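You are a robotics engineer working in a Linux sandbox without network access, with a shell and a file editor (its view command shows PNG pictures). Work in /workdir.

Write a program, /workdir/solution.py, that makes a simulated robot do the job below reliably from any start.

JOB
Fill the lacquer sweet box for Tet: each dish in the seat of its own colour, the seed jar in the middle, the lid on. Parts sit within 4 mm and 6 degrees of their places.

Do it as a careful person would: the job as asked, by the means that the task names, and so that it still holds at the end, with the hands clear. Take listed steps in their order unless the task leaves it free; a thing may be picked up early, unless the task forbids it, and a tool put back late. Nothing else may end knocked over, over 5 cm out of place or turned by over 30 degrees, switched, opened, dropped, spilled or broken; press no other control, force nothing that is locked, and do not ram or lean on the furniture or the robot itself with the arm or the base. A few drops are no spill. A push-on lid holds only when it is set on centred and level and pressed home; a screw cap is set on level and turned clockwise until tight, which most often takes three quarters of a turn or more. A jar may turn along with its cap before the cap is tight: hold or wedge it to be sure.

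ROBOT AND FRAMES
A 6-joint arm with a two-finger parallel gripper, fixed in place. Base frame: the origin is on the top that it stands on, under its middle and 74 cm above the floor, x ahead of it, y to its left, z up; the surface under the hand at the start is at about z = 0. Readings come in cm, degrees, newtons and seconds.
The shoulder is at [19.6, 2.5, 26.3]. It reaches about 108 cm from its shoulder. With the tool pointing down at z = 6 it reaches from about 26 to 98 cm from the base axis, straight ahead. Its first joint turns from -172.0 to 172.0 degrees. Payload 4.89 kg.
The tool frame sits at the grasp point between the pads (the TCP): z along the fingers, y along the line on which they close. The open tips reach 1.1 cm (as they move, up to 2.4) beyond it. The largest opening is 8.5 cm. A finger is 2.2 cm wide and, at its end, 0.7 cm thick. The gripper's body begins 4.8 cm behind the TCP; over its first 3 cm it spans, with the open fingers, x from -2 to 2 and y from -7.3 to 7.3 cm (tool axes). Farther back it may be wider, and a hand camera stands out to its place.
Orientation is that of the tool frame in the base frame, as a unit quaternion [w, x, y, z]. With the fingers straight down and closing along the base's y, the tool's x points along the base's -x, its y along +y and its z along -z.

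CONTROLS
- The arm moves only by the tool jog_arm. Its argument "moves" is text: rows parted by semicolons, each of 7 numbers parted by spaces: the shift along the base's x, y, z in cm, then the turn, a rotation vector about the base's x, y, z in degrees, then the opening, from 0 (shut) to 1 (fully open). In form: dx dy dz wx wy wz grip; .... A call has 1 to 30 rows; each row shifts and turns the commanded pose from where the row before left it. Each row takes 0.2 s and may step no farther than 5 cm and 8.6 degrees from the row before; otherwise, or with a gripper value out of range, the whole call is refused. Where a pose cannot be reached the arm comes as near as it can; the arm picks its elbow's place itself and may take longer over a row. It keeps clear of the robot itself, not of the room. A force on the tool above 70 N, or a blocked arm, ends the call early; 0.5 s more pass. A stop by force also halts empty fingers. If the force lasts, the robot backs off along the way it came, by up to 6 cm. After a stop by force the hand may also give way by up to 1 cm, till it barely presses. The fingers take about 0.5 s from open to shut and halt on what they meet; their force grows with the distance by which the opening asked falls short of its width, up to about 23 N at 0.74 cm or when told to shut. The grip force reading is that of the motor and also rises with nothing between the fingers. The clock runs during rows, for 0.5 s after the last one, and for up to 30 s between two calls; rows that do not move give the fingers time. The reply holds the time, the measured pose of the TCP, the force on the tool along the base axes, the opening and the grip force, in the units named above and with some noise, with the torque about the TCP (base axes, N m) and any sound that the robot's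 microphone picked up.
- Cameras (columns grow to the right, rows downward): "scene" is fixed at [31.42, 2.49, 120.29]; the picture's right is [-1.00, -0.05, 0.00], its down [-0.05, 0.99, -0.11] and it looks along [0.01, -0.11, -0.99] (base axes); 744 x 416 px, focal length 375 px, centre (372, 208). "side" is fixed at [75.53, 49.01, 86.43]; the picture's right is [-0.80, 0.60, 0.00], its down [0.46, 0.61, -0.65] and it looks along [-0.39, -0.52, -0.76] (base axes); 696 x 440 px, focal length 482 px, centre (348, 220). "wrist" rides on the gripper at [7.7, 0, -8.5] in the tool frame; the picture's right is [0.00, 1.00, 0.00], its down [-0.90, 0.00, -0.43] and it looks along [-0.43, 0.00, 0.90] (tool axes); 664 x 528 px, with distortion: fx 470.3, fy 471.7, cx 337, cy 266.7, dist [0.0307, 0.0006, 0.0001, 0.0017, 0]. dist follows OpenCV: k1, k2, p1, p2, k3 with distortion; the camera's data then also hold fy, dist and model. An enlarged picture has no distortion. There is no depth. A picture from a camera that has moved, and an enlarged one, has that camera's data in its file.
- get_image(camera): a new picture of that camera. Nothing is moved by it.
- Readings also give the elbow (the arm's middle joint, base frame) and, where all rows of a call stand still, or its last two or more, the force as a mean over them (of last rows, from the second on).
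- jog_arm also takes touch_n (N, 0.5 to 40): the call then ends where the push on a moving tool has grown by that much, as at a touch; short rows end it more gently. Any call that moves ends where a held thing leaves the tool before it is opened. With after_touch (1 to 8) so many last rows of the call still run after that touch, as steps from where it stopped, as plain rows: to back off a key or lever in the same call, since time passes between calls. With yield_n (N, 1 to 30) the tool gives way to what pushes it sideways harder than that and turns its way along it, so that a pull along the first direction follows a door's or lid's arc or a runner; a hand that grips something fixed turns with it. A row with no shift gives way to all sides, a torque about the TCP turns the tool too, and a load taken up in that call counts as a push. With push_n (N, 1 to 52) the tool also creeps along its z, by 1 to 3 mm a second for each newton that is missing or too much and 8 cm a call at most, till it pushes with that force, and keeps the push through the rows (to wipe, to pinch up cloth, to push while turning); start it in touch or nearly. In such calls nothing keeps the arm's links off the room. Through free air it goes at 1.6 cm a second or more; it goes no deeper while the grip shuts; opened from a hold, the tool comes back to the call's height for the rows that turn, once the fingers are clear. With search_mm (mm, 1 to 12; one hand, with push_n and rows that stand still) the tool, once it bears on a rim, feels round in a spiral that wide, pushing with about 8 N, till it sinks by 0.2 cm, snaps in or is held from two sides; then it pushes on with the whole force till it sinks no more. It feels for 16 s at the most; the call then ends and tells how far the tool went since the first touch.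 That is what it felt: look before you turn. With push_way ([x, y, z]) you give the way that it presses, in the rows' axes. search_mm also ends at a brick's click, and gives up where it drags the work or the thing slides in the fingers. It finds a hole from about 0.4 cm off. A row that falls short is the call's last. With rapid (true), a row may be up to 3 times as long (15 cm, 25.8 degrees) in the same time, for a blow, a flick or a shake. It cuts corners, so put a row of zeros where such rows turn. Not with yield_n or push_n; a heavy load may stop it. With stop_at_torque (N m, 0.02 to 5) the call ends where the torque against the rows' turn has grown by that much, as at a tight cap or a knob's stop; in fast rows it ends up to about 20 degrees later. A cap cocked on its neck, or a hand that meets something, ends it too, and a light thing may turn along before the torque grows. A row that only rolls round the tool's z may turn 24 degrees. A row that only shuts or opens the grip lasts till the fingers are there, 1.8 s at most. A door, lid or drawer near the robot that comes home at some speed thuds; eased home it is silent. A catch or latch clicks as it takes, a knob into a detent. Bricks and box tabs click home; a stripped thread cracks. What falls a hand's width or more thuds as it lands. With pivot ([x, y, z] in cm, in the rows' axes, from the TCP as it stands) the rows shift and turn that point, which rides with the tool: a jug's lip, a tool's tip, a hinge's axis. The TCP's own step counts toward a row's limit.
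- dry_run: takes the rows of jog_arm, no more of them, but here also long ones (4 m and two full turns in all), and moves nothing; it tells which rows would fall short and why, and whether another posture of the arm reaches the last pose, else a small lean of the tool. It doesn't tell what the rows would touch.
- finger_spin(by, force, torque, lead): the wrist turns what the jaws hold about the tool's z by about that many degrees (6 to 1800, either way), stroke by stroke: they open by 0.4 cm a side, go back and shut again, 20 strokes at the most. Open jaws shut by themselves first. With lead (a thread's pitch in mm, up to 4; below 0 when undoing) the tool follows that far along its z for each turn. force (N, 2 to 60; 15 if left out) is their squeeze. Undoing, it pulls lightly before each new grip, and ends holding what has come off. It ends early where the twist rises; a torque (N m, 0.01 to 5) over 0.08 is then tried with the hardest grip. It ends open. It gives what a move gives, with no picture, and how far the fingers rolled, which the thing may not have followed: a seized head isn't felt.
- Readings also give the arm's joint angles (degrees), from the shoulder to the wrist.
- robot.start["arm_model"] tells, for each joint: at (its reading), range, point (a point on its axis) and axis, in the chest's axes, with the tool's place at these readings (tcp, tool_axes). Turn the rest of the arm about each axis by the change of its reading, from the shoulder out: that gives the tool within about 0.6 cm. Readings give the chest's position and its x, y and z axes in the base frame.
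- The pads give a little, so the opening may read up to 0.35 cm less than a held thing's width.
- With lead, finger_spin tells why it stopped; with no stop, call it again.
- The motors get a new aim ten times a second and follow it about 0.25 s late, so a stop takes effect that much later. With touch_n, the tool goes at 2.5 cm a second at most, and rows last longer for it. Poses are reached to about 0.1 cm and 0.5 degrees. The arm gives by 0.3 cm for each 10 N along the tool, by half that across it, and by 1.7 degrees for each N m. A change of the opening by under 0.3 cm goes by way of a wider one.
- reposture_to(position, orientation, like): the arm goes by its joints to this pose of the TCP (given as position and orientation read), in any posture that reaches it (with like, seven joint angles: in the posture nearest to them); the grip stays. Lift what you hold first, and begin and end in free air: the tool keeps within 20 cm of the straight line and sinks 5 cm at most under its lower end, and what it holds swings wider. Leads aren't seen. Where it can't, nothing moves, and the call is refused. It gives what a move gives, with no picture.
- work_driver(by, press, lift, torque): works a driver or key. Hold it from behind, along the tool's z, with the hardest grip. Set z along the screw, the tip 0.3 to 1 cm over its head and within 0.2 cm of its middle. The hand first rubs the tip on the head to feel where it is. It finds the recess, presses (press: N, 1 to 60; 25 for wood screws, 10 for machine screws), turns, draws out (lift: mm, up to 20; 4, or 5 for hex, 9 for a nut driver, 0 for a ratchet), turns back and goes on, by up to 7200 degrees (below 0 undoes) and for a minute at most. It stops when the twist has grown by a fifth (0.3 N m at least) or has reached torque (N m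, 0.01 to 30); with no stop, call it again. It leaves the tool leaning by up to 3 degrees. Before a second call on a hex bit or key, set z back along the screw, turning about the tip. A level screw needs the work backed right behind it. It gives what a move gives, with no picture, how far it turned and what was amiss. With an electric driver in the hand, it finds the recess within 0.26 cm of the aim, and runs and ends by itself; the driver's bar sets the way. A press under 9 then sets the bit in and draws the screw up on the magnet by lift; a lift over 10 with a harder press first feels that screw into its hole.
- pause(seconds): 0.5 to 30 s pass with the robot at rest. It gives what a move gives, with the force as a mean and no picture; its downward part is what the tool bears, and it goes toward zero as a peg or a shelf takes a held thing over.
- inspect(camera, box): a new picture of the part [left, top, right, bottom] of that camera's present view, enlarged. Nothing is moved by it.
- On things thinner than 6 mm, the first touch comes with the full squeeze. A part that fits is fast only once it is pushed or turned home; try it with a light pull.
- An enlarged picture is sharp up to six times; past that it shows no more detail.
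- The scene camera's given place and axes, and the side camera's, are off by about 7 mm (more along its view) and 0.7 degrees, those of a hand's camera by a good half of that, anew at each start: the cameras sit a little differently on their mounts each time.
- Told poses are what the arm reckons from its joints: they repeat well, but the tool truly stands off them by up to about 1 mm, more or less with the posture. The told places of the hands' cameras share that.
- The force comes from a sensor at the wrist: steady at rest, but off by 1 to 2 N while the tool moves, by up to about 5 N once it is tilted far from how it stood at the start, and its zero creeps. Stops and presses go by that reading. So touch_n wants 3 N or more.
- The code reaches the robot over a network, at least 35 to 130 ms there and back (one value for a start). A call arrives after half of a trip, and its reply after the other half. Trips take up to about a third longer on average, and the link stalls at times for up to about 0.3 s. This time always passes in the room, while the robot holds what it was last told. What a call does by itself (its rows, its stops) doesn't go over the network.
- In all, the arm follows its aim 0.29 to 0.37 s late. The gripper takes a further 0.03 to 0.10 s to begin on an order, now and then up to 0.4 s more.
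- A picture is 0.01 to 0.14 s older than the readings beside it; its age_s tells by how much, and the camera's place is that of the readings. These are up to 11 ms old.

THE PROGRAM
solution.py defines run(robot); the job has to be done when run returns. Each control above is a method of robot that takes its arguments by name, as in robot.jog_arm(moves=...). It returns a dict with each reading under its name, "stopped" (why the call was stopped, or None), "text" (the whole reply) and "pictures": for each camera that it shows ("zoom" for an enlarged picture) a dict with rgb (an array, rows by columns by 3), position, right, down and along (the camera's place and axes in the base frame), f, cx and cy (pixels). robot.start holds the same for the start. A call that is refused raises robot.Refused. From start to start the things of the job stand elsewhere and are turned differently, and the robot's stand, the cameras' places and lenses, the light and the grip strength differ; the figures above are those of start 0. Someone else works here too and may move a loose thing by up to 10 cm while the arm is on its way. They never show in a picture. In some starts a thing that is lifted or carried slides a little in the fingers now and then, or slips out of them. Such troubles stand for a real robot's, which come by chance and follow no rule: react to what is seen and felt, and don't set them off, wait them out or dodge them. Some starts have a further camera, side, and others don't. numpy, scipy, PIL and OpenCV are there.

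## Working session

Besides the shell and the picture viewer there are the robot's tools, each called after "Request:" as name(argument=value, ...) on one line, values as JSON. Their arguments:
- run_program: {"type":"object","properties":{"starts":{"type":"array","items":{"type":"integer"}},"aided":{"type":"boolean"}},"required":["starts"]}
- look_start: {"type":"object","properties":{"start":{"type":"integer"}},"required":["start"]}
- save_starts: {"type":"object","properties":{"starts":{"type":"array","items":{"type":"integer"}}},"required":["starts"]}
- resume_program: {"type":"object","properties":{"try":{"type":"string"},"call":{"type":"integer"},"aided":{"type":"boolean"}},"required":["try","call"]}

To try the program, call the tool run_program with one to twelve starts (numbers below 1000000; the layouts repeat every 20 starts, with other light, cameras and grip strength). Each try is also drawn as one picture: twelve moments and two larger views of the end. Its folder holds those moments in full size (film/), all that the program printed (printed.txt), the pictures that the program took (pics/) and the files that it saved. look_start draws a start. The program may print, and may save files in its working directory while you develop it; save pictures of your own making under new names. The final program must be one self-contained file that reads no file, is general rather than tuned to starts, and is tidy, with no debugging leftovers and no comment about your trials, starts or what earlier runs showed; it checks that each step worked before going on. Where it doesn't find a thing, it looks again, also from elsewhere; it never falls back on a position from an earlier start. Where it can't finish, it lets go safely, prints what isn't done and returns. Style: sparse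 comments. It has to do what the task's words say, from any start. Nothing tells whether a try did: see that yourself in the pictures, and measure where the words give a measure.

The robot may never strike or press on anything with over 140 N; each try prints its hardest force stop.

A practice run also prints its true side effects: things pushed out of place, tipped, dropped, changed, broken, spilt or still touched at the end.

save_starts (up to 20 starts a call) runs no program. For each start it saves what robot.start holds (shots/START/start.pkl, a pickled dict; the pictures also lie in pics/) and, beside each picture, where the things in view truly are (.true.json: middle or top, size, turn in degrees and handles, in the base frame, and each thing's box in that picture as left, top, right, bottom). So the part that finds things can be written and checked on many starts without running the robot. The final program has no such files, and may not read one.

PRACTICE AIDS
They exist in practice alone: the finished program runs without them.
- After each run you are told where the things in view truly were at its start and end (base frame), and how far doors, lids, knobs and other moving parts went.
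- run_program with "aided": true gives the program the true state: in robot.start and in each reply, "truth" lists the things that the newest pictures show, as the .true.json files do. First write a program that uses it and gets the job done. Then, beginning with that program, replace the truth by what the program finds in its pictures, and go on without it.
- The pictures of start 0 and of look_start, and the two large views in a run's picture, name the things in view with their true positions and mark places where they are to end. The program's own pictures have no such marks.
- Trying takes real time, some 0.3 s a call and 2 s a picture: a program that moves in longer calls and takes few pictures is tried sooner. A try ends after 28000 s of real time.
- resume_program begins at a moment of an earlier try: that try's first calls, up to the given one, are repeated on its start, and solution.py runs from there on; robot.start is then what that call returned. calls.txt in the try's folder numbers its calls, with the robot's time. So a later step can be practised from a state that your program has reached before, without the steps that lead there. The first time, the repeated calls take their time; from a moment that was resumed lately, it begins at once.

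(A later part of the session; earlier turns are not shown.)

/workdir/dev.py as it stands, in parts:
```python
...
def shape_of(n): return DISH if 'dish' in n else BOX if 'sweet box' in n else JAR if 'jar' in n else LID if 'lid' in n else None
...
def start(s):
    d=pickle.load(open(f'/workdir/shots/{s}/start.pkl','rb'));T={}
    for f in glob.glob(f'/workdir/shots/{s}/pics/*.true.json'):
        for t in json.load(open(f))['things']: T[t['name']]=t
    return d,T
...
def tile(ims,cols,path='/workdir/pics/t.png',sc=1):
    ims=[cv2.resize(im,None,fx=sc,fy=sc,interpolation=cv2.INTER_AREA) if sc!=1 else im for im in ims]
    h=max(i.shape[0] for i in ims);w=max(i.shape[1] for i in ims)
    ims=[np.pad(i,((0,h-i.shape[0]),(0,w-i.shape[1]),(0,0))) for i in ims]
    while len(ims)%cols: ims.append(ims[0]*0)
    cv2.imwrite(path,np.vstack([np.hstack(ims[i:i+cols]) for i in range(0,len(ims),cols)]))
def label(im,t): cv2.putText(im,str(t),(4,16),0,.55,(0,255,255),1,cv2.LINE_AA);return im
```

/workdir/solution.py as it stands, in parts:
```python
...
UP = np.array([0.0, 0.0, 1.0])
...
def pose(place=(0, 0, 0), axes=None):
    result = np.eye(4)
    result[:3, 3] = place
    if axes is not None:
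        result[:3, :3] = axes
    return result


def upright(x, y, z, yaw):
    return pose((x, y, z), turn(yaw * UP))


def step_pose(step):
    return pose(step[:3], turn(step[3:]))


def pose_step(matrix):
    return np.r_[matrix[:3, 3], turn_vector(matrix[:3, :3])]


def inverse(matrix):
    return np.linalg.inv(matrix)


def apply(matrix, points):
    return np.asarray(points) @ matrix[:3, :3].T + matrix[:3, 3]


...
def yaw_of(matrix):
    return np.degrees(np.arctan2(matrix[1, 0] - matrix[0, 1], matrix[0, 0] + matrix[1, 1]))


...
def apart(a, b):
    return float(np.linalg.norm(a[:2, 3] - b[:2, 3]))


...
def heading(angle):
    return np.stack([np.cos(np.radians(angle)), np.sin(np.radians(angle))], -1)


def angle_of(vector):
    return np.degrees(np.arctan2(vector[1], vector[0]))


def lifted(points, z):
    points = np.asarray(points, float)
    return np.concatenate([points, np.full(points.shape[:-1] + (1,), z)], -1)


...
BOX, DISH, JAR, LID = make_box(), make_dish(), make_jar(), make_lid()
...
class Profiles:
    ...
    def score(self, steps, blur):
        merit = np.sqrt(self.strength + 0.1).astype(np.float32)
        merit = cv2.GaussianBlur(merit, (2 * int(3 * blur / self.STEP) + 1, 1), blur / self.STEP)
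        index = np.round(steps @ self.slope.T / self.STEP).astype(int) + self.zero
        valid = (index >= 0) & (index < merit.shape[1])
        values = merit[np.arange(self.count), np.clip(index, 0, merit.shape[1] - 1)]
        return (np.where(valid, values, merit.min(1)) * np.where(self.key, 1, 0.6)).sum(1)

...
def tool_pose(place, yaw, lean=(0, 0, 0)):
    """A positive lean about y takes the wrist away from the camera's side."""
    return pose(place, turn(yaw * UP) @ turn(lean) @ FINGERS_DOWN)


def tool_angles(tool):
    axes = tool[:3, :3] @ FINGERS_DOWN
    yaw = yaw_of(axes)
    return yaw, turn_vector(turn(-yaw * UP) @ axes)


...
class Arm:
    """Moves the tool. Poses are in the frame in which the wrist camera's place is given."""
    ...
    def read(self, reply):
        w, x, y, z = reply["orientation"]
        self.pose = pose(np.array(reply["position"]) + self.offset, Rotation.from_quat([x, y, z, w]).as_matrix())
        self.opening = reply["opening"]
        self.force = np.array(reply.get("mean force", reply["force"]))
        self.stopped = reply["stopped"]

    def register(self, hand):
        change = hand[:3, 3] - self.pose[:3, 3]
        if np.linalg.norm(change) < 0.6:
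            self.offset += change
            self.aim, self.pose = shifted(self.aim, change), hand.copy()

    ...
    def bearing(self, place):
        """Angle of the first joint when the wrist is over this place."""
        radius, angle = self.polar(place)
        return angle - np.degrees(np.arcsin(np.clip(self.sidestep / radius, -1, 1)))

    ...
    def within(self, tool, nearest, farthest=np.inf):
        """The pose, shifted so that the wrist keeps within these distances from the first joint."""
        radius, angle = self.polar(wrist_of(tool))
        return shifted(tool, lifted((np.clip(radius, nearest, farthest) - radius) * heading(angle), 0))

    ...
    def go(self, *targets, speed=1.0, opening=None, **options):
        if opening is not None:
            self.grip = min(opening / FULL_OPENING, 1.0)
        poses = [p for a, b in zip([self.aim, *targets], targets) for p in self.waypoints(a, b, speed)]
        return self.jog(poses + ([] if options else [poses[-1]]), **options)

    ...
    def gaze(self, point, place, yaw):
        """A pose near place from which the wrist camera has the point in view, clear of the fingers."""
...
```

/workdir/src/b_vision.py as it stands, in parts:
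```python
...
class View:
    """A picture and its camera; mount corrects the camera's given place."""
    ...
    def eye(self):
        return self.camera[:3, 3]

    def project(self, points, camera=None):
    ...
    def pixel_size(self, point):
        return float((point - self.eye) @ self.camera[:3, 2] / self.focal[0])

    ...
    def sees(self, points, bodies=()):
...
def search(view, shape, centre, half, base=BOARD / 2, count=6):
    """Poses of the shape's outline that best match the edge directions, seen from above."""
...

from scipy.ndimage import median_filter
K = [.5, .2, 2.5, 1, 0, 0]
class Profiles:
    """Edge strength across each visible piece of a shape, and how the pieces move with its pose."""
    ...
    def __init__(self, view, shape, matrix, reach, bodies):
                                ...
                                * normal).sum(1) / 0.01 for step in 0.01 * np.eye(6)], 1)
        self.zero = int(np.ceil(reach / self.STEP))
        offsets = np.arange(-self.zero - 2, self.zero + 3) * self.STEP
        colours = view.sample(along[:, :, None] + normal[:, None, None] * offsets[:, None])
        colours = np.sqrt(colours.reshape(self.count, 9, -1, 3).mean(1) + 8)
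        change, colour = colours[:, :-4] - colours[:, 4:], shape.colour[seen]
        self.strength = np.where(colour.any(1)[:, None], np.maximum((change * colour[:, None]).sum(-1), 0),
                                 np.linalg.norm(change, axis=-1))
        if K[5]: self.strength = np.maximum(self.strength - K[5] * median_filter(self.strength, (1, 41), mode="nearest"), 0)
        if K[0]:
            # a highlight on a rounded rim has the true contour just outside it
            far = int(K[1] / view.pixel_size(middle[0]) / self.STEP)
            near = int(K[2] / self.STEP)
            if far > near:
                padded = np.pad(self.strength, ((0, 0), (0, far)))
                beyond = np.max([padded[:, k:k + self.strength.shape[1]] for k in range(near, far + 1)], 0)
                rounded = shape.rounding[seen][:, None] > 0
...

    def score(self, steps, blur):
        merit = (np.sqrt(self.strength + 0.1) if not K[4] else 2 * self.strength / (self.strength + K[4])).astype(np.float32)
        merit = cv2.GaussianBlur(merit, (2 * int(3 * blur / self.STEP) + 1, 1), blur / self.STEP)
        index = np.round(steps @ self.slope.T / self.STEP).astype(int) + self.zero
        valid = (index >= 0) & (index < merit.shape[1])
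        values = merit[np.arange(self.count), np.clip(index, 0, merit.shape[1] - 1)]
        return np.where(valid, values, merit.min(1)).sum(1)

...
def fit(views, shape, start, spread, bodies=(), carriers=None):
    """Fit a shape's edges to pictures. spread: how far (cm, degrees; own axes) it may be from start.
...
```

```bash
cd /workdir && cat exp1.py && cat exp5.py && python3 -c "
from dev import *
for s in range(20):
    d,T=start(s)
    print(s, list(d['pictures']), d['position'])
    for n,t in T.items():
        print('    ',n,np.round(t['centre'],1),np.round(t['size'],1),round(t.get('yaw',0))) if s in (0,4) or not shape_of(n) and s<8 else None
"
```

```text
def calibrate(views, poses):
    points = BOX.middle[::4]
    seen = [view.sees(apply(p, points)) for view, p in zip(views, poses)]
    def misses(v):
        box = upright(v[0], v[1], 0, v[2])
        return np.concatenate([(view.project(apply(box, points[s]), view.given @ step_pose(v[3:]))
                                - view.project(apply(p, points[s]))).ravel() / 5 for view, p, s in zip(views, poses, seen)] + [v[3:] * 0.3])
    r = least_squares(misses, [*poses[0][:2, 3], yaw_of(poses[0]), 0, 0, 0, 0, 0, 0])
    print('calib', r.x, np.sqrt(np.mean(r.fun**2))*5)
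    return upright(*r.x[:2], 0, r.x[2]), step_pose(r.x[3:])

def run(robot):
    arm = Arm(robot)
    mount = [np.eye(4)]
    def look():
        v = View(robot.get_image(camera="wrist")["pictures"]["wrist"], mount[0], arm.opening)
        arm.register(v.hand)
        print('      err', pose_step(inverse(arm.aim) @ arm.pose), 'off', arm.offset)
        return v
    def tp(name):
        t = robot.truth[name]; c = t['centre']
        return upright(c[0], c[1], c[2] - t['size'][2] / 2, t['yaw'] - 90)
    def rep(tag, f, name=None):
        print(tag, 'sup %.2f seen %.2f' % (f.support, f.seen), pose_step(f.pose), robot.truth[name]['centre'] + [robot.truth[name]['yaw'] - 90, robot.truth[name]['tilt']] if name else '')
    box = tp('lacquer sweet box')
    views, poses = [], []
    for roll, z in ((0, 20), (80, 15), (-80, 15)):
        yaw = arm.bearing(box[:3, 3]) + roll
        arm.go(tool_pose(lifted(box[:2, 3], z), yaw))
        v = look()
        f = fit([v], BOX, search(v, BOX, box[:2, 3], 5, 0, 1)[0][1] if not poses else poses[0], (.5, .5, .6, 1, 1, 2))
        rep('box', f)
        views.append(v); poses.append(f.pose)
    box, mount[0] = calibrate(views, poses)
    red = yaw_of(tp('lacquer sweet box'))
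    red = yaw_of(box) + round(wrap(red - yaw_of(box)) / 60) * 60
    box = upright(*box[:3, 3], red)
    seats = dict(red=0, yellow=60, green=120, blue=180, pink=240, white=300)
    bodies = []
    jobs = [(c + ' sweet dish', DISH, upright(0, 0, FLOOR, a) @ pose((SEAT_RADIUS, 0, 0)), DISH_WIDTH, 1.5) for c, a in seats.items()]
    jobs += [('seed jar', JAR, pose((0, 0, FLOOR)), JAR_WIDTH, 1.5), ('lacquer lid', LID, pose((0, 0, FLOOR)), KNOB_WIDTH, 2.1)]
    for name, shape, seat, width, depth in jobs:
        print('==', name)
        robot.get_image(camera='scene')
        p = tp(name)
        def grasp(p, a):
            return p @ tool_pose((0, 0, shape.top - depth + tip_reach(width)), a)
        opts = (90, -90) if shape is DISH else range(0, 360, 60)
        opts = sorted(opts, key=lambda a: abs(arm.roll(grasp(p, a))) + 1000 * (shape is DISH and abs(arm.roll(grasp(box @ seat, a))) > 160))
        a = opts[0]
        if shape is not DISH:
            seat = min((seat @ upright(0, 0, 0, k) for k in range(0, 360, 60)), key=lambda s: abs(arm.roll(grasp(box @ s, a))))
        g = grasp(p, a)
        hover = 12 if shape is not LID else 20
        arm.go(at_height(arm.aim, max(hover, 14)), at_height(g, max(hover, 14)), at_height(g, hover), opening=8.5)
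        v = look()
        c = search(v, shape, p[:2, 3], 12, p[2, 3], 3)
        print([(round(s, 2), round(apart(m, p), 1)) for s, m in c])
        p0 = c[0][1]
        p0 = upright(*p0[:3, 3], yaw_of(p) + (wrap(yaw_of(p0) - yaw_of(p), shape.period) if shape.period else 0))
        f = fit([v], shape, p0, (.3, .3, .5, 4, 4, 3) if shape is DISH else (.3, .3, .5, .5, .5, 2 * (shape is LID))); rep('loose', f, name)
        p = f.pose
        g = grasp(p, a)
        arm.go(shifted(g, 3 * UP), opening=width + 1.3)
        v = look()
        f = fit([v], shape, p, (.2, .2, .2, 2, 2, 1) if shape is DISH else (.2, .2, .2, .5, .5, 1 * (shape is LID))); rep('near', f, name)
        p = f.pose
        g = grasp(p, a)
        arm.go(g, touch_n=6)
        arm.set_opening(0)
        print('opening', arm.opening, arm.force)
        held = inverse(g) @ p
        carry = 8.0 if shape is not LID else 8.2
        arm.go(at_height(g, g[2, 3] - p[2, 3] + carry), speed=.5)
        print('opening', arm.opening, arm.force)
        spread = (.15, .5, .4, 5, 1.5, 1.5) if shape is DISH else (.3, .3, .3, 3, 3, 3 * (shape is LID))
        def in_hand(tag):
            v = look()
            f = fit([v], shape, held, spread, carriers=[v.hand])
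            print(tag, 'sup %.2f seen %.2f' % (f.support, f.seen), pose_step(inverse(inverse(g) @ p) @ f.pose), 'world', pose_step(v.hand @ f.pose), robot.truth[name]['centre'], robot.truth[name]['yaw'] - 90, robot.truth[name]['tilt'])
            if shape is not LID:
                b = fit([v], BOX, box, (.2, .2, .1, .1, .1, .5), bodies + [placed(q, v.hand @ f.pose) for q in shape.body])
                print('    box sup %.2f seen %.2f' % (b.support, b.seen), pose_step(inverse(box) @ b.pose))
            return f.pose
        held = in_hand('lifted')
        goal = box @ seat
        arm.go(at_height(goal, carry) @ inverse(held), speed=.8)
        held = in_hand('over')
        arm.go(at_height(goal, 3.6 if shape is not LID else 5.6) @ inverse(held), speed=.5)
        held = in_hand('low')
        print('miss', pose_step(inverse(goal) @ arm.pose @ held))
        arm.go(at_height(goal, 3.6 if shape is not LID else 5.6) @ inverse(held))
        arm.go(at_height(goal, 0.9) @ inverse(held), touch_n=4, speed=.2)
        print('down', pose_step(inverse(goal) @ arm.pose @ held), arm.force)
        in_hand('down')
        arm.set_opening(width + 1.0)
        arm.go(at_height(arm.aim, 14 if shape is not LID else 22), speed=.6)
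        v = look()
        f = fit([v], shape, goal, (.3, .3, .3, 2, 2, 2 * (shape is not JAR))); rep('seated', f, name)
        print('    rel', pose_step(inverse(goal) @ f.pose))
        bodies += [placed(q, goal) for q in shape.body]

def run(robot):
    arm = Arm(robot)
    def look(camera="wrist"):
        v = View(robot.get_image(camera=camera)["pictures"][camera], np.eye(4), arm.opening if camera == "wrist" else None)
        if camera == "wrist": arm.register(v.hand)
        return v
    def tp(name):
        t = robot.truth[name]; c = t['centre']
        return upright(c[0], c[1], c[2] - t['size'][2] / 2, t['yaw'] - 90)
    box = tp('lacquer sweet box')
    c = box[:3, 3] + 2 * UP
    for roll, z in ((-85, 16), (85, 16), (0, 22)):
        t = arm.gaze(c, lifted(c[:2], z), arm.bearing(c) + roll)
        print(tool_angles(t), t[:3, 3], arm.go(t, opening=8.5))
        look()
    names = [n for n in robot.truth if any(k in n for k in ('dish', 'jar', 'lid', 'sweet box'))]
    for camera in ('scene', 'side'):
        v = look(camera)
        for n in names:
            p = tp(n)[:3, 3] + 3 * UP
            px = v.project(p); half = (18 if 'lacquer' in n else 11) / v.pixel_size(p)
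            h, w = v.rgb.shape[:2]
            b = np.clip(np.r_[px - half, px + half], 0, [w, h, w, h]).round().astype(int).tolist()
            try:
                r = robot.inspect(camera=camera, box=b)
                print(camera, n, b, r['pictures']['zoom']['rgb'].shape, r['pictures']['zoom']['f'])
            except robot.Refused as e:
                print(e)
    for k, n in enumerate(names):
        if 'sweet box' in n: continue
        p = tp(n); c2 = p[:3, 3] + 3 * UP
        d = unit((c - c2)[:2])
        t = arm.gaze(c2, lifted(c2[:2] + 9 * d, 19), angle_of(-d))
        print(n, tool_angles(t), t[:3, 3], arm.go(t, opening=8.5))
        look()
        if 'dish' not in n: continue
        p = tp(n)
        opts = [p @ tool_pose((0, 0, 8), a, (0, l, 0)) for l in ((30, 0) if k % 2 else (0, 20)) for a in (90, -90)]
        def ok(g):
            lean = tool_angles(g)[1][1]
            return (wrist_of(g) - c2)[:2] @ d > 0.3 * 24 * np.sin(np.radians(lean)) if lean > 5 else g[:2, 0] @ d > 0
        opts = [g for g in opts if ok(g) and arm.reaches(at_height(g, 13), g)]
        if not opts: continue
        g = opts[0]
        print('   near', tool_angles(g), arm.go(at_height(arm.aim, 13), at_height(g, 13), g, opening=6.7))
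        look()
        arm.go(at_height(g, 13), at_height(t, 13))
0 ['scene', 'wrist', 'side'] [29.33, -51.56, 25.3]
     lacquer sweet box [33.  -8.   1.6] [24.5 21.2  3.2] 90
     blue sweet dish [ 56.5 -59.2   1.8] [9.7 5.3 3.6] -116
     red sweet dish [ 48.7 -44.9   1.8] [9.7 5.3 3.6] -127
     white sweet dish [ 52.7 -23.8   1.8] [9.7 5.3 3.6] -98
     green sweet dish [ 19.8 -32.    2.6] [9.7 5.3 3.6] -14
     pink sweet dish [ 17.5 -50.    2.6] [9.7 5.3 3.6] -2
     yellow sweet dish [ 32.  -30.8   2.6] [9.7 5.3 3.6] 108
     seed jar [51.8 11.6  2.8] [5.5 5.5 5.6] 96
     lacquer lid [31.6 26.6  5.4] [24.  20.8  9.1] 89
     racket charging dock [  7.  -64.   30.1] [13.6 13.6  8.1] -180
     bamboo board [ 27.5 -40.8   0.6] [33.  25.   1.2] 85
1 ['scene', 'wrist', 'side'] [49.58, 14.09, 27.5]
     bamboo board [29.7 23.6  0.6] [33.  25.   1.2] 83
2 ['scene', 'wrist', 'side'] [48.72, -16.07, 27.99]
     bamboo board [ 24.2 -41.    0.6] [33.  25.   1.2] 94
3 ['scene', 'wrist', 'side'] [30.61, -54.17, 28.08]
     bamboo board [ 28.  -82.9   0.6] [33.  25.   1.2] 89
4 ['scene', 'wrist', 'side'] [43.24, 7.96, 33.38]
     lacquer sweet box [33.  -8.   1.6] [24.5 21.2  3.2] 90
     blue sweet dish [ 50.4 -32.3   1.8] [9.7 5.3 3.6] -5
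     red sweet dish [ 49.3 -42.5   1.8] [9.7 5.3 3.6] 102
     white sweet dish [ 21.7 -30.    2.6] [9.7 5.3 3.6] -6
     green sweet dish [ 23.2 -51.3   2.6] [9.7 5.3 3.6] 122
     pink sweet dish [ 34.  -39.4   2.6] [9.7 5.3 3.6] -171
     yellow sweet dish [ 31.2 -29.1   2.6] [9.7 5.3 3.6] -92
     seed jar [18.5 19.5  3.6] [5.5 5.5 5.6] 138
     lacquer lid [39.3 27.6  5.4] [24.  20.8  9.1] -10
     bamboo board [27.3 25.   0.6] [33.  25.   1.2] 78
5 ['scene', 'wrist', 'side'] [49.39, -16.46, 29.06]
     bamboo board [ 28.4 -32.5   0.6] [33.  25.   1.2] 105
6 ['scene', 'wrist', 'side'] [56.07, -6.98, 28.54]
7 ['scene', 'wrist', 'side'] [55.42, -0.35, 30.76]
8 ['scene', 'wrist', 'side'] [33.26, -44.05, 34.97]
9 ['scene', 'wrist', 'side'] [38.28, 44.15, 27.42]
10 ['scene', 'wrist', 'side'] [40.87, -19.41, 28.03]
11 ['scene', 'wrist', 'side'] [42.07, -31.73, 26.02]
12 ['scene', 'wrist', 'side'] [40.78, -21.02, 27.66]
13 ['scene', 'wrist', 'side'] [60.49, 19.98, 29.56]
14 ['scene', 'wrist', 'side'] [75.85, 6.53, 15.57]
15 ['scene', 'wrist', 'side'] [40.0, -23.22, 26.4]
16 ['scene', 'wrist', 'side'] [48.93, 9.6, 32.59]
17 ['scene', 'wrist', 'side'] [56.82, -1.88, 29.75]
18 ['scene', 'wrist', 'side'] [45.83, -30.55, 28.31]
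19 ['scene', 'wrist', 'side'] [17.21, -43.96, 34.97]
```

View /workdir/start0/pics/000_scene.png

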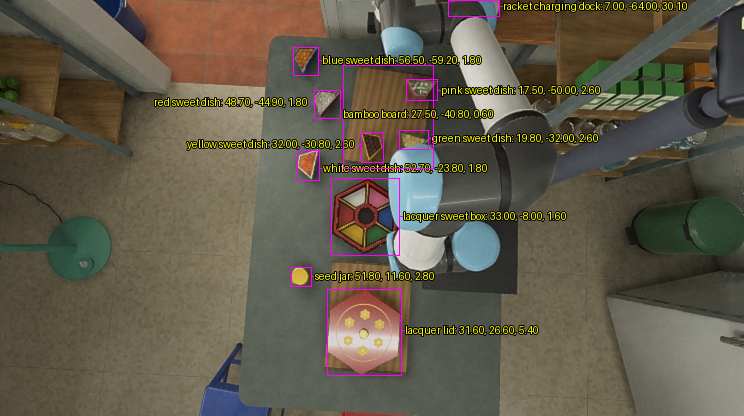

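View /workdir/start0/pics/000_side.png

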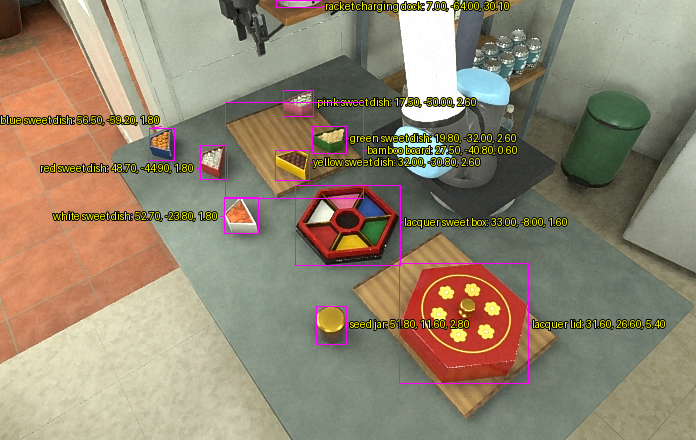

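```bash
cd /workdir && python3 -c "
from dev import *
for s in range(20):
    d,T=start(s)
    b=T['lacquer sweet box']['centre'] if 'lacquer sweet box' in T else None
    out=[]
    for n,t in T.items():
        if shape_of(n) and 'sweet box' not in n:
            c=np.array(t['centre']);r=c[:2]-b[:2]
            out.append('%s(%.0f@%.0f%s)'%(n.split()[0][0] if 'dish' in n else n.split()[1].upper(),np.hypot(*r),angle_of(r),'b' if c[2]-t['size'][2]/2>.4 else ''))
    print(s,b[:2],round(T['lacquer sweet box']['yaw']),' '.join(out), [ (n,np.round(t['centre']).tolist()) for n,t in T.items() if not shape_of(n) and 'board' not in n])
print(d.keys()); print(d['arm_model'])
"
```

```text
0 [33.0, -8.0] 90 b(56@-65) r(40@-67) w(25@-39) g(27@-119b) p(45@-110b) y(23@-93b) JAR(27@46) LID(35@92b) [('racket charging dock', [7.0, -64.0, 30.0])]
1 [33.0, -8.0] 90 b(45@-66) r(36@-58) w(27@-35) g(47@-105b) p(35@-115b) y(25@-101b) JAR(17@25) LID(35@93b) []
2 [35.4, -7.9] 11 b(43@-92b) r(30@-69) w(22@-98b) g(46@-104b) p(35@-108b) y(29@-126b) JAR(24@59) LID(36@103b) []
3 [32.4, -47.2] 89 b(44@-65) r(36@-83b) w(26@-79b) g(25@-105b) p(45@-101b) y(23@-34) JAR(18@-3) LID(29@89b) []
4 [33.0, -8.0] 90 b(30@-54) r(38@-65) w(25@-117b) g(44@-103b) p(31@-88b) y(21@-95b) JAR(31@118b) LID(36@80b) []
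5 [44.8, 1.9] -165 b(37@-91b) r(27@-66) w(39@-134b) g(50@-109b) p(38@-115b) y(25@-111b) JAR(22@73) LID(37@110b) []
6 [32.2, -19.8] 95 b(44@-88b) r(32@-81b) w(31@-117b) g(43@-107b) p(33@-96b) y(34@-57) JAR(26@37) LID(40@87b) []
7 [32.4, -8.8] 87 b(37@-58) r(46@-71) w(22@-58b) g(44@-96b) p(31@-92b) y(25@-115b) JAR(30@24) LID(36@95b) []
8 [41.4, -7.5] -170 b(44@-78) r(25@-102b) w(31@-69) g(46@-109b) p(35@-112b) y(33@-131b) JAR(21@74) LID(37@109b) [('racket charging dock', [7.0, -64.0, 30.0]), ('mosquito racket', [7.0, -64.0, 51.0])]
9 [28.3, 17.3] 134 b(39@-35b) r(37@-18) w(27@4) g(55@-21) p(43@-55b) y(29@-67b) JAR(29@69) LID(35@135b) []
10 [33.0, -3.0] 90 b(33@-57) r(38@-96b) w(27@-81b) g(45@-73) p(42@-113b) y(27@-114b) JAR(17@21) LID(35@88b) []
11 [36.2, -7.5] 3 b(47@-103b) r(36@-88b) w(42@-71) g(30@-59) p(30@-122b) y(25@-103b) JAR(29@61) LID(34@98b) []
12 [33.0, -8.0] 90 b(48@-59) r(32@-77b) w(23@-77b) g(26@-44) p(35@-101b) y(23@-110b) JAR(23@22) LID(35@95b) []
13 [39.8, -7.5] 90 b(43@-90b) r(32@-90b) w(20@-31) g(39@-72) p(43@-110b) y(25@-124b) JAR(19@28) LID(36@101b) []
14 [32.6, -47.1] 90 b(48@-81b) r(36@-93b) w(27@-23) g(45@-94b) p(42@-108b) y(29@-110b) JAR(18@23) LID(35@86b) []
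15 [32.2, -14.2] 93 b(28@-116b) r(38@-90b) w(24@-59b) g(36@-63) p(38@-110b) y(22@-96b) JAR(21@-19) LID(38@88b) []
16 [33.0, -8.0] 90 b(51@-67) r(32@-77b) w(27@-111b) g(41@-96b) p(35@-61) y(23@-48) JAR(17@21) LID(34@91b) []
17 [33.1, -7.3] 87 b(47@-104b) r(38@-102b) w(23@-77b) g(29@-117b) p(32@-56) y(46@-81b) JAR(21@13) LID(34@92b) []
18 [38.7, -9.5] -5 b(22@-123b) r(30@-104b) w(38@-118b) g(52@-97) p(41@-74) y(30@-66) JAR(23@33) LID(36@104b) []
19 [34.3, -8.7] 95 b(43@-89b) r(32@-86b) w(25@-54) g(42@-106b) p(47@-64) y(31@-103b) JAR(29@48) LID(36@93b) [('racket charging dock', [7.0, -64.0, 30.0]), ('mosquito racket', [7.0, -64.0, 51.0])]
dict_keys(['stopped', 'text', 'time', 'position', 'orientation', 'force', 'torque', 'opening', 'gripper_force', 'joint angles', 'elbow', 'chest position', 'chest axes', 'pictures', 'arm_model'])
{'at': [-92.89, -6.41, 0.0, 110.23, 103.85, 90.0, -92.88], 'range': [[-170.0, 170.0], [-95.0, 112.0], [0.0, 0.0], [2.0, 164.0], [-66.0, 273.0], [-170.0, 170.0], [-175.0, 175.0]], 'point': [[6.0, 0.0, 0.0], [19.78, -0.7, 0.0], [19.78, -0.7, 0.0], [6.94, 4.7, 42.24], [5.02, -33.32, 32.87], [17.7, -33.95, 32.87], [17.2, -43.95, 22.88]], 'axis': [[0.0, 0.0, 1.0], [0.9987, -0.0504, 0.0], [0.0, 0.0, 0.0], [0.9987, -0.0504, 0.0], [-0.9987, 0.0504, 0.0], [0.0504, 0.9987, -0.0005], [0.0, -0.0005, -1.0]], 'slides': [False, False, False, False, False, False, False], 'tcp': [17.2, -43.95, 8.67], 'tool_axes': [[-1.0, 0.0002, 0.0], [0.0002, 1.0, -0.0005], [0.0, -0.0005, -1.0]]}
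```

```bash
cd /workdir && python3 -c "
from dev import *
ims=[label(np.ascontiguousarray(start(s)[0]['pictures']['scene']['rgb'][:,150:600,::-1]),s) for s in range(20)]
tile(ims,5,sc=.8)
"
```

```text
(no output)
```

View /workdir/pics/t.png

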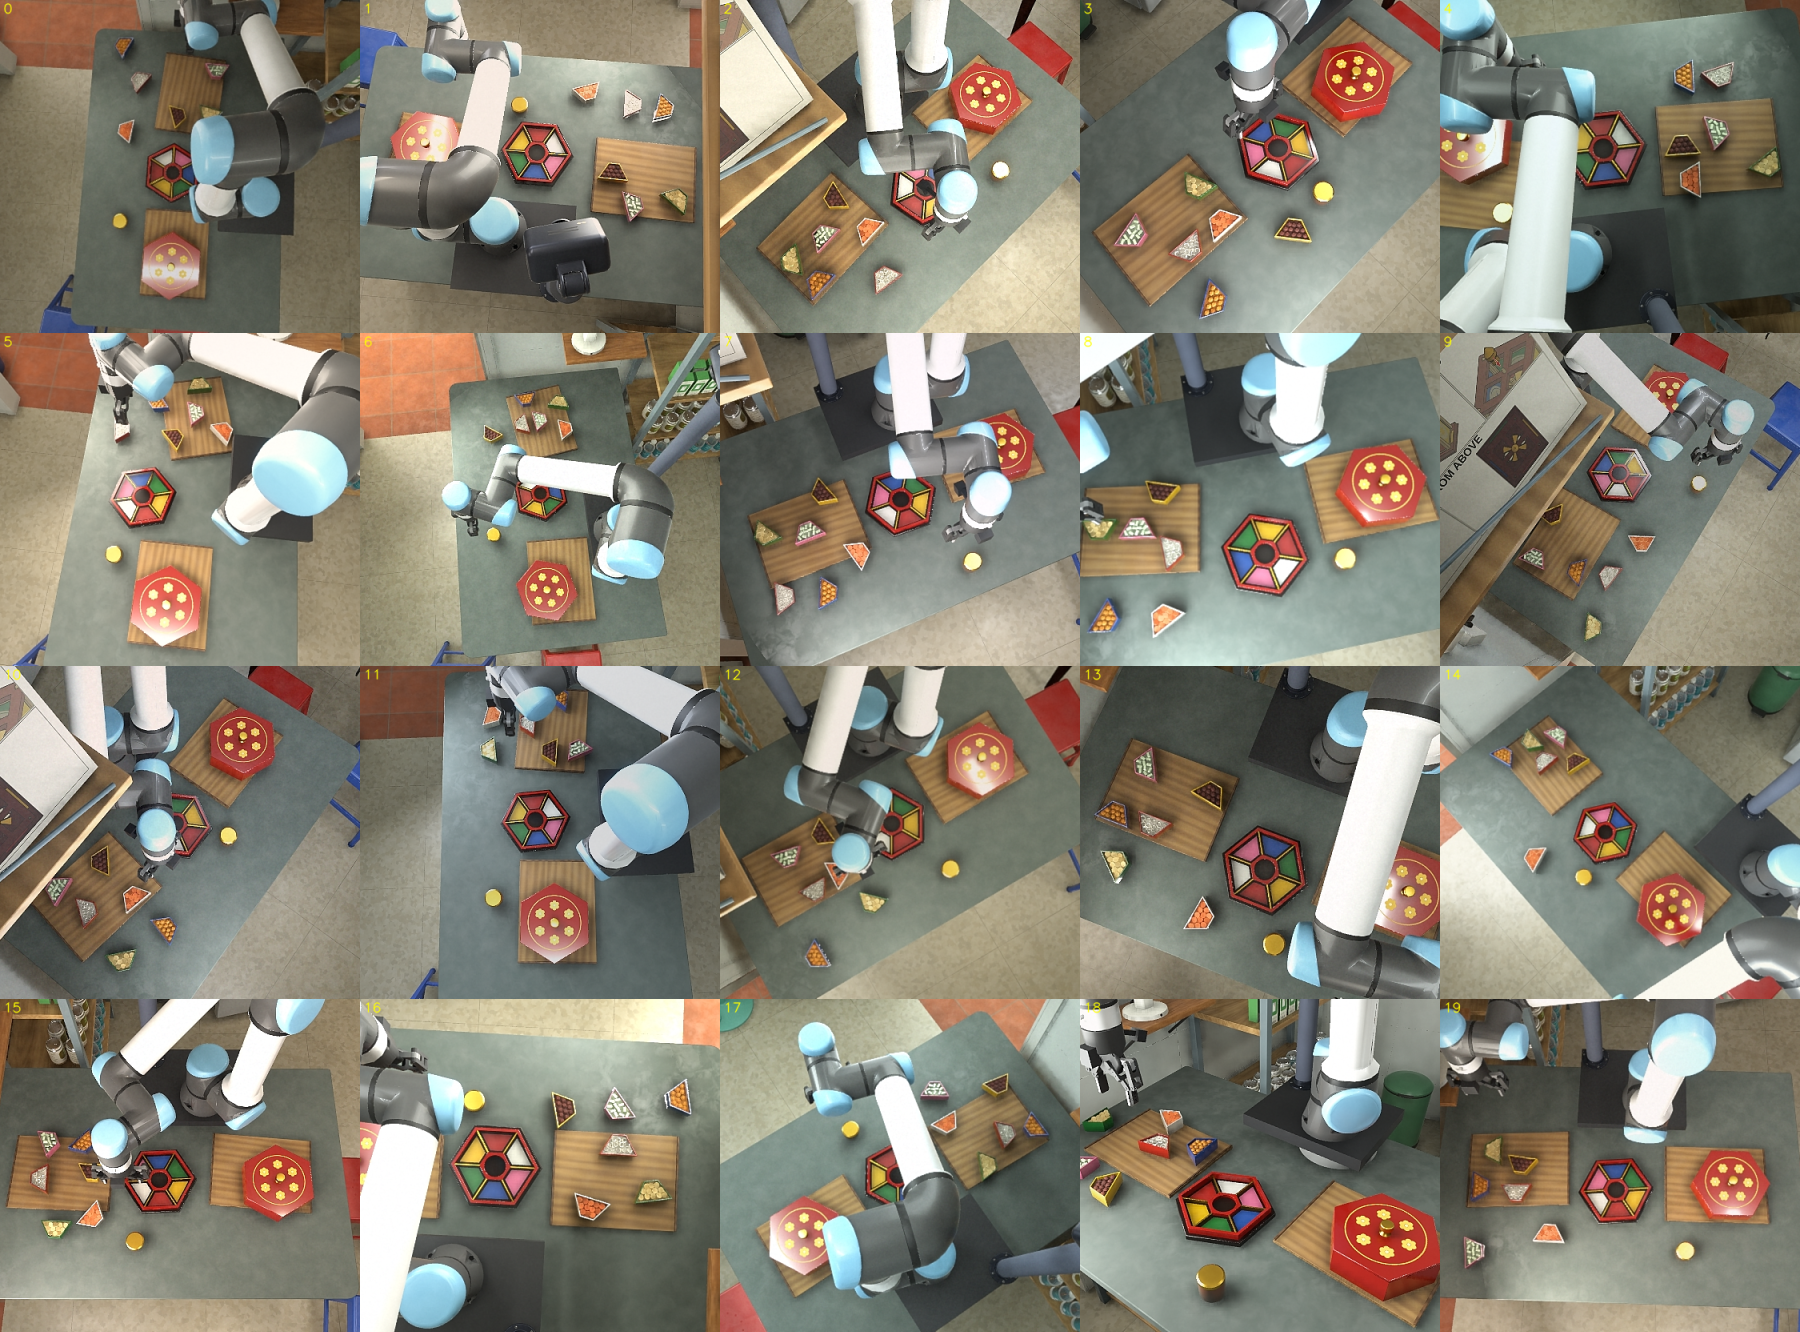

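```bash
cd /workdir && python3 - <<'E'
s=open('src/b_vision.py').read()
s=s.replace("from scipy.ndimage import median_filter\nK = [.5, .2, 2.5, 1, 0, 0]\n","")
a=s.index("        if K[5]:");b=s.index("    def score(self")
s=s[:a]+'''        # A highlight on a rounded rim has the true contour just outside it.
        near, far = int(2.5 / self.STEP), int(0.2 / view.pixel_size(middle[0]) / self.STEP)
        if far > near and shape.rounding.any():
            padded = np.pad(self.strength, ((0, 0), (0, far)))
            beyond = np.max([padded[:, k:k + self.strength.shape[1]] for k in range(near, far + 1)], 0)
            self.strength /= 1 + (2 * beyond) ** 2

'''+s[b:]
s=s.replace("merit = (np.sqrt(self.strength + 0.1) if not K[4] else 2 * self.strength / (self.strength + K[4])).astype(np.float32)","merit = np.sqrt(self.strength + 0.1).astype(np.float32)")
open('src/b_vision.py','w').write(s)
E
cat > exp7.py <<'E'


def calibrate(views, poses):
    """The box's pose and the camera's mount that explain how the box appears from several places."""
    points = BOX.middle[::4]
    seen = [points[view.sees(apply(p, points))] for view, p in zip(views, poses)]

    def misses(v):
        box, mount = upright(*v[:4]), step_pose(v[4:])
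        return np.concatenate([(view.project(apply(box, s), view.given @ mount) - view.project(apply(p, s))).ravel()
                               for view, p, s in zip(views, poses, seen)] + [1.5 * v[4:], 30 * v[2:3]])
    best = least_squares(misses, np.r_[poses[0][:2, 3], 0, yaw_of(poses[0]), np.zeros(6)])
    return upright(*best.x[:4]), step_pose(best.x[4:]), np.sqrt(np.mean(best.fun ** 2))


def run(robot):
    arm = Arm(robot)
    mount = np.eye(4)
    def look():
        v = View(robot.get_image(camera="wrist")["pictures"]["wrist"], mount, arm.opening)
        arm.register(v.hand)
        return v
    def tp(name):
        t = robot.truth[name]; c = t['centre']
        return upright(c[0], c[1], c[2] - t['size'][2] / 2, t['yaw'] - 90)
    tb = box = tp('lacquer sweet box')
    c = box[:3, 3] + 2 * UP
    out = arm.bearing(c)
    views, poses = [], []
    arm.go(arm.within(tool_pose(lifted(c[:2], max(arm.pose[2, 3], 22)), out + np.clip(arm.roll(arm.pose), -140, 140)), 31), opening=8.5)
    for roll, z, aside in ((0, 22, 0), (-90, 15, 7), (90, 15, 7), (-130, 20, -9), (130, 20, -9)):
        t = arm.gaze(c, lifted(c[:2] - aside * heading(out + roll), z), out + roll)
        ok = arm.go(t)
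        v = look()
        f = fit([v], BOX, box, (.6, .6, .8, 1, 1, 2))
        print(ok, tool_angles(t), t[:3, 3], round(f.support, 2), round(f.seen, 2))
        views.append(v); poses.append(f.pose)
    box, mount, res = calibrate(views, poses)
    print('cal', pose_step(inverse(tb) @ box), pose_step(mount), res)
    for roll in (150, 90, 30, -30, -90, -150):
        d = heading(out + roll)
        point = lifted(c[:2] + 34 * d, 3)
        t = arm.gaze(point, lifted(c[:2], 32), out + roll)
        ok = arm.go(t)
        v = look()
        line = []
        for shape in (DISH, JAR, LID):
            for score, guess in search(v, shape, c[:2] + 38 * d, 30, count=7 if shape is DISH else 2):
                p = apply(guess, (0, 0, shape.top / 2))
                if score < .27 or apart(guess, box) < 14 or not v.sees(p[None])[0]: continue
                px = v.project(p); half = (shape.radius + 3) / v.pixel_size(p)
                b = np.clip(np.r_[px - half, px + half], 0, 2 * v.rgb.shape[1::-1]).round().astype(int).tolist()
                z = robot.inspect(camera='wrist', box=b)
                z['cand'] = (shape.name, score, guess, mount, box)
                line.append('%s%.2f' % (shape.name[0], score))
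        print(ok, tool_angles(t)[1], ' '.join(line))
E
cat src/[a-c]_*.py exp7.py devlog.py > solution.py; python3 -c "import solution"
```

```text
(no output)
```

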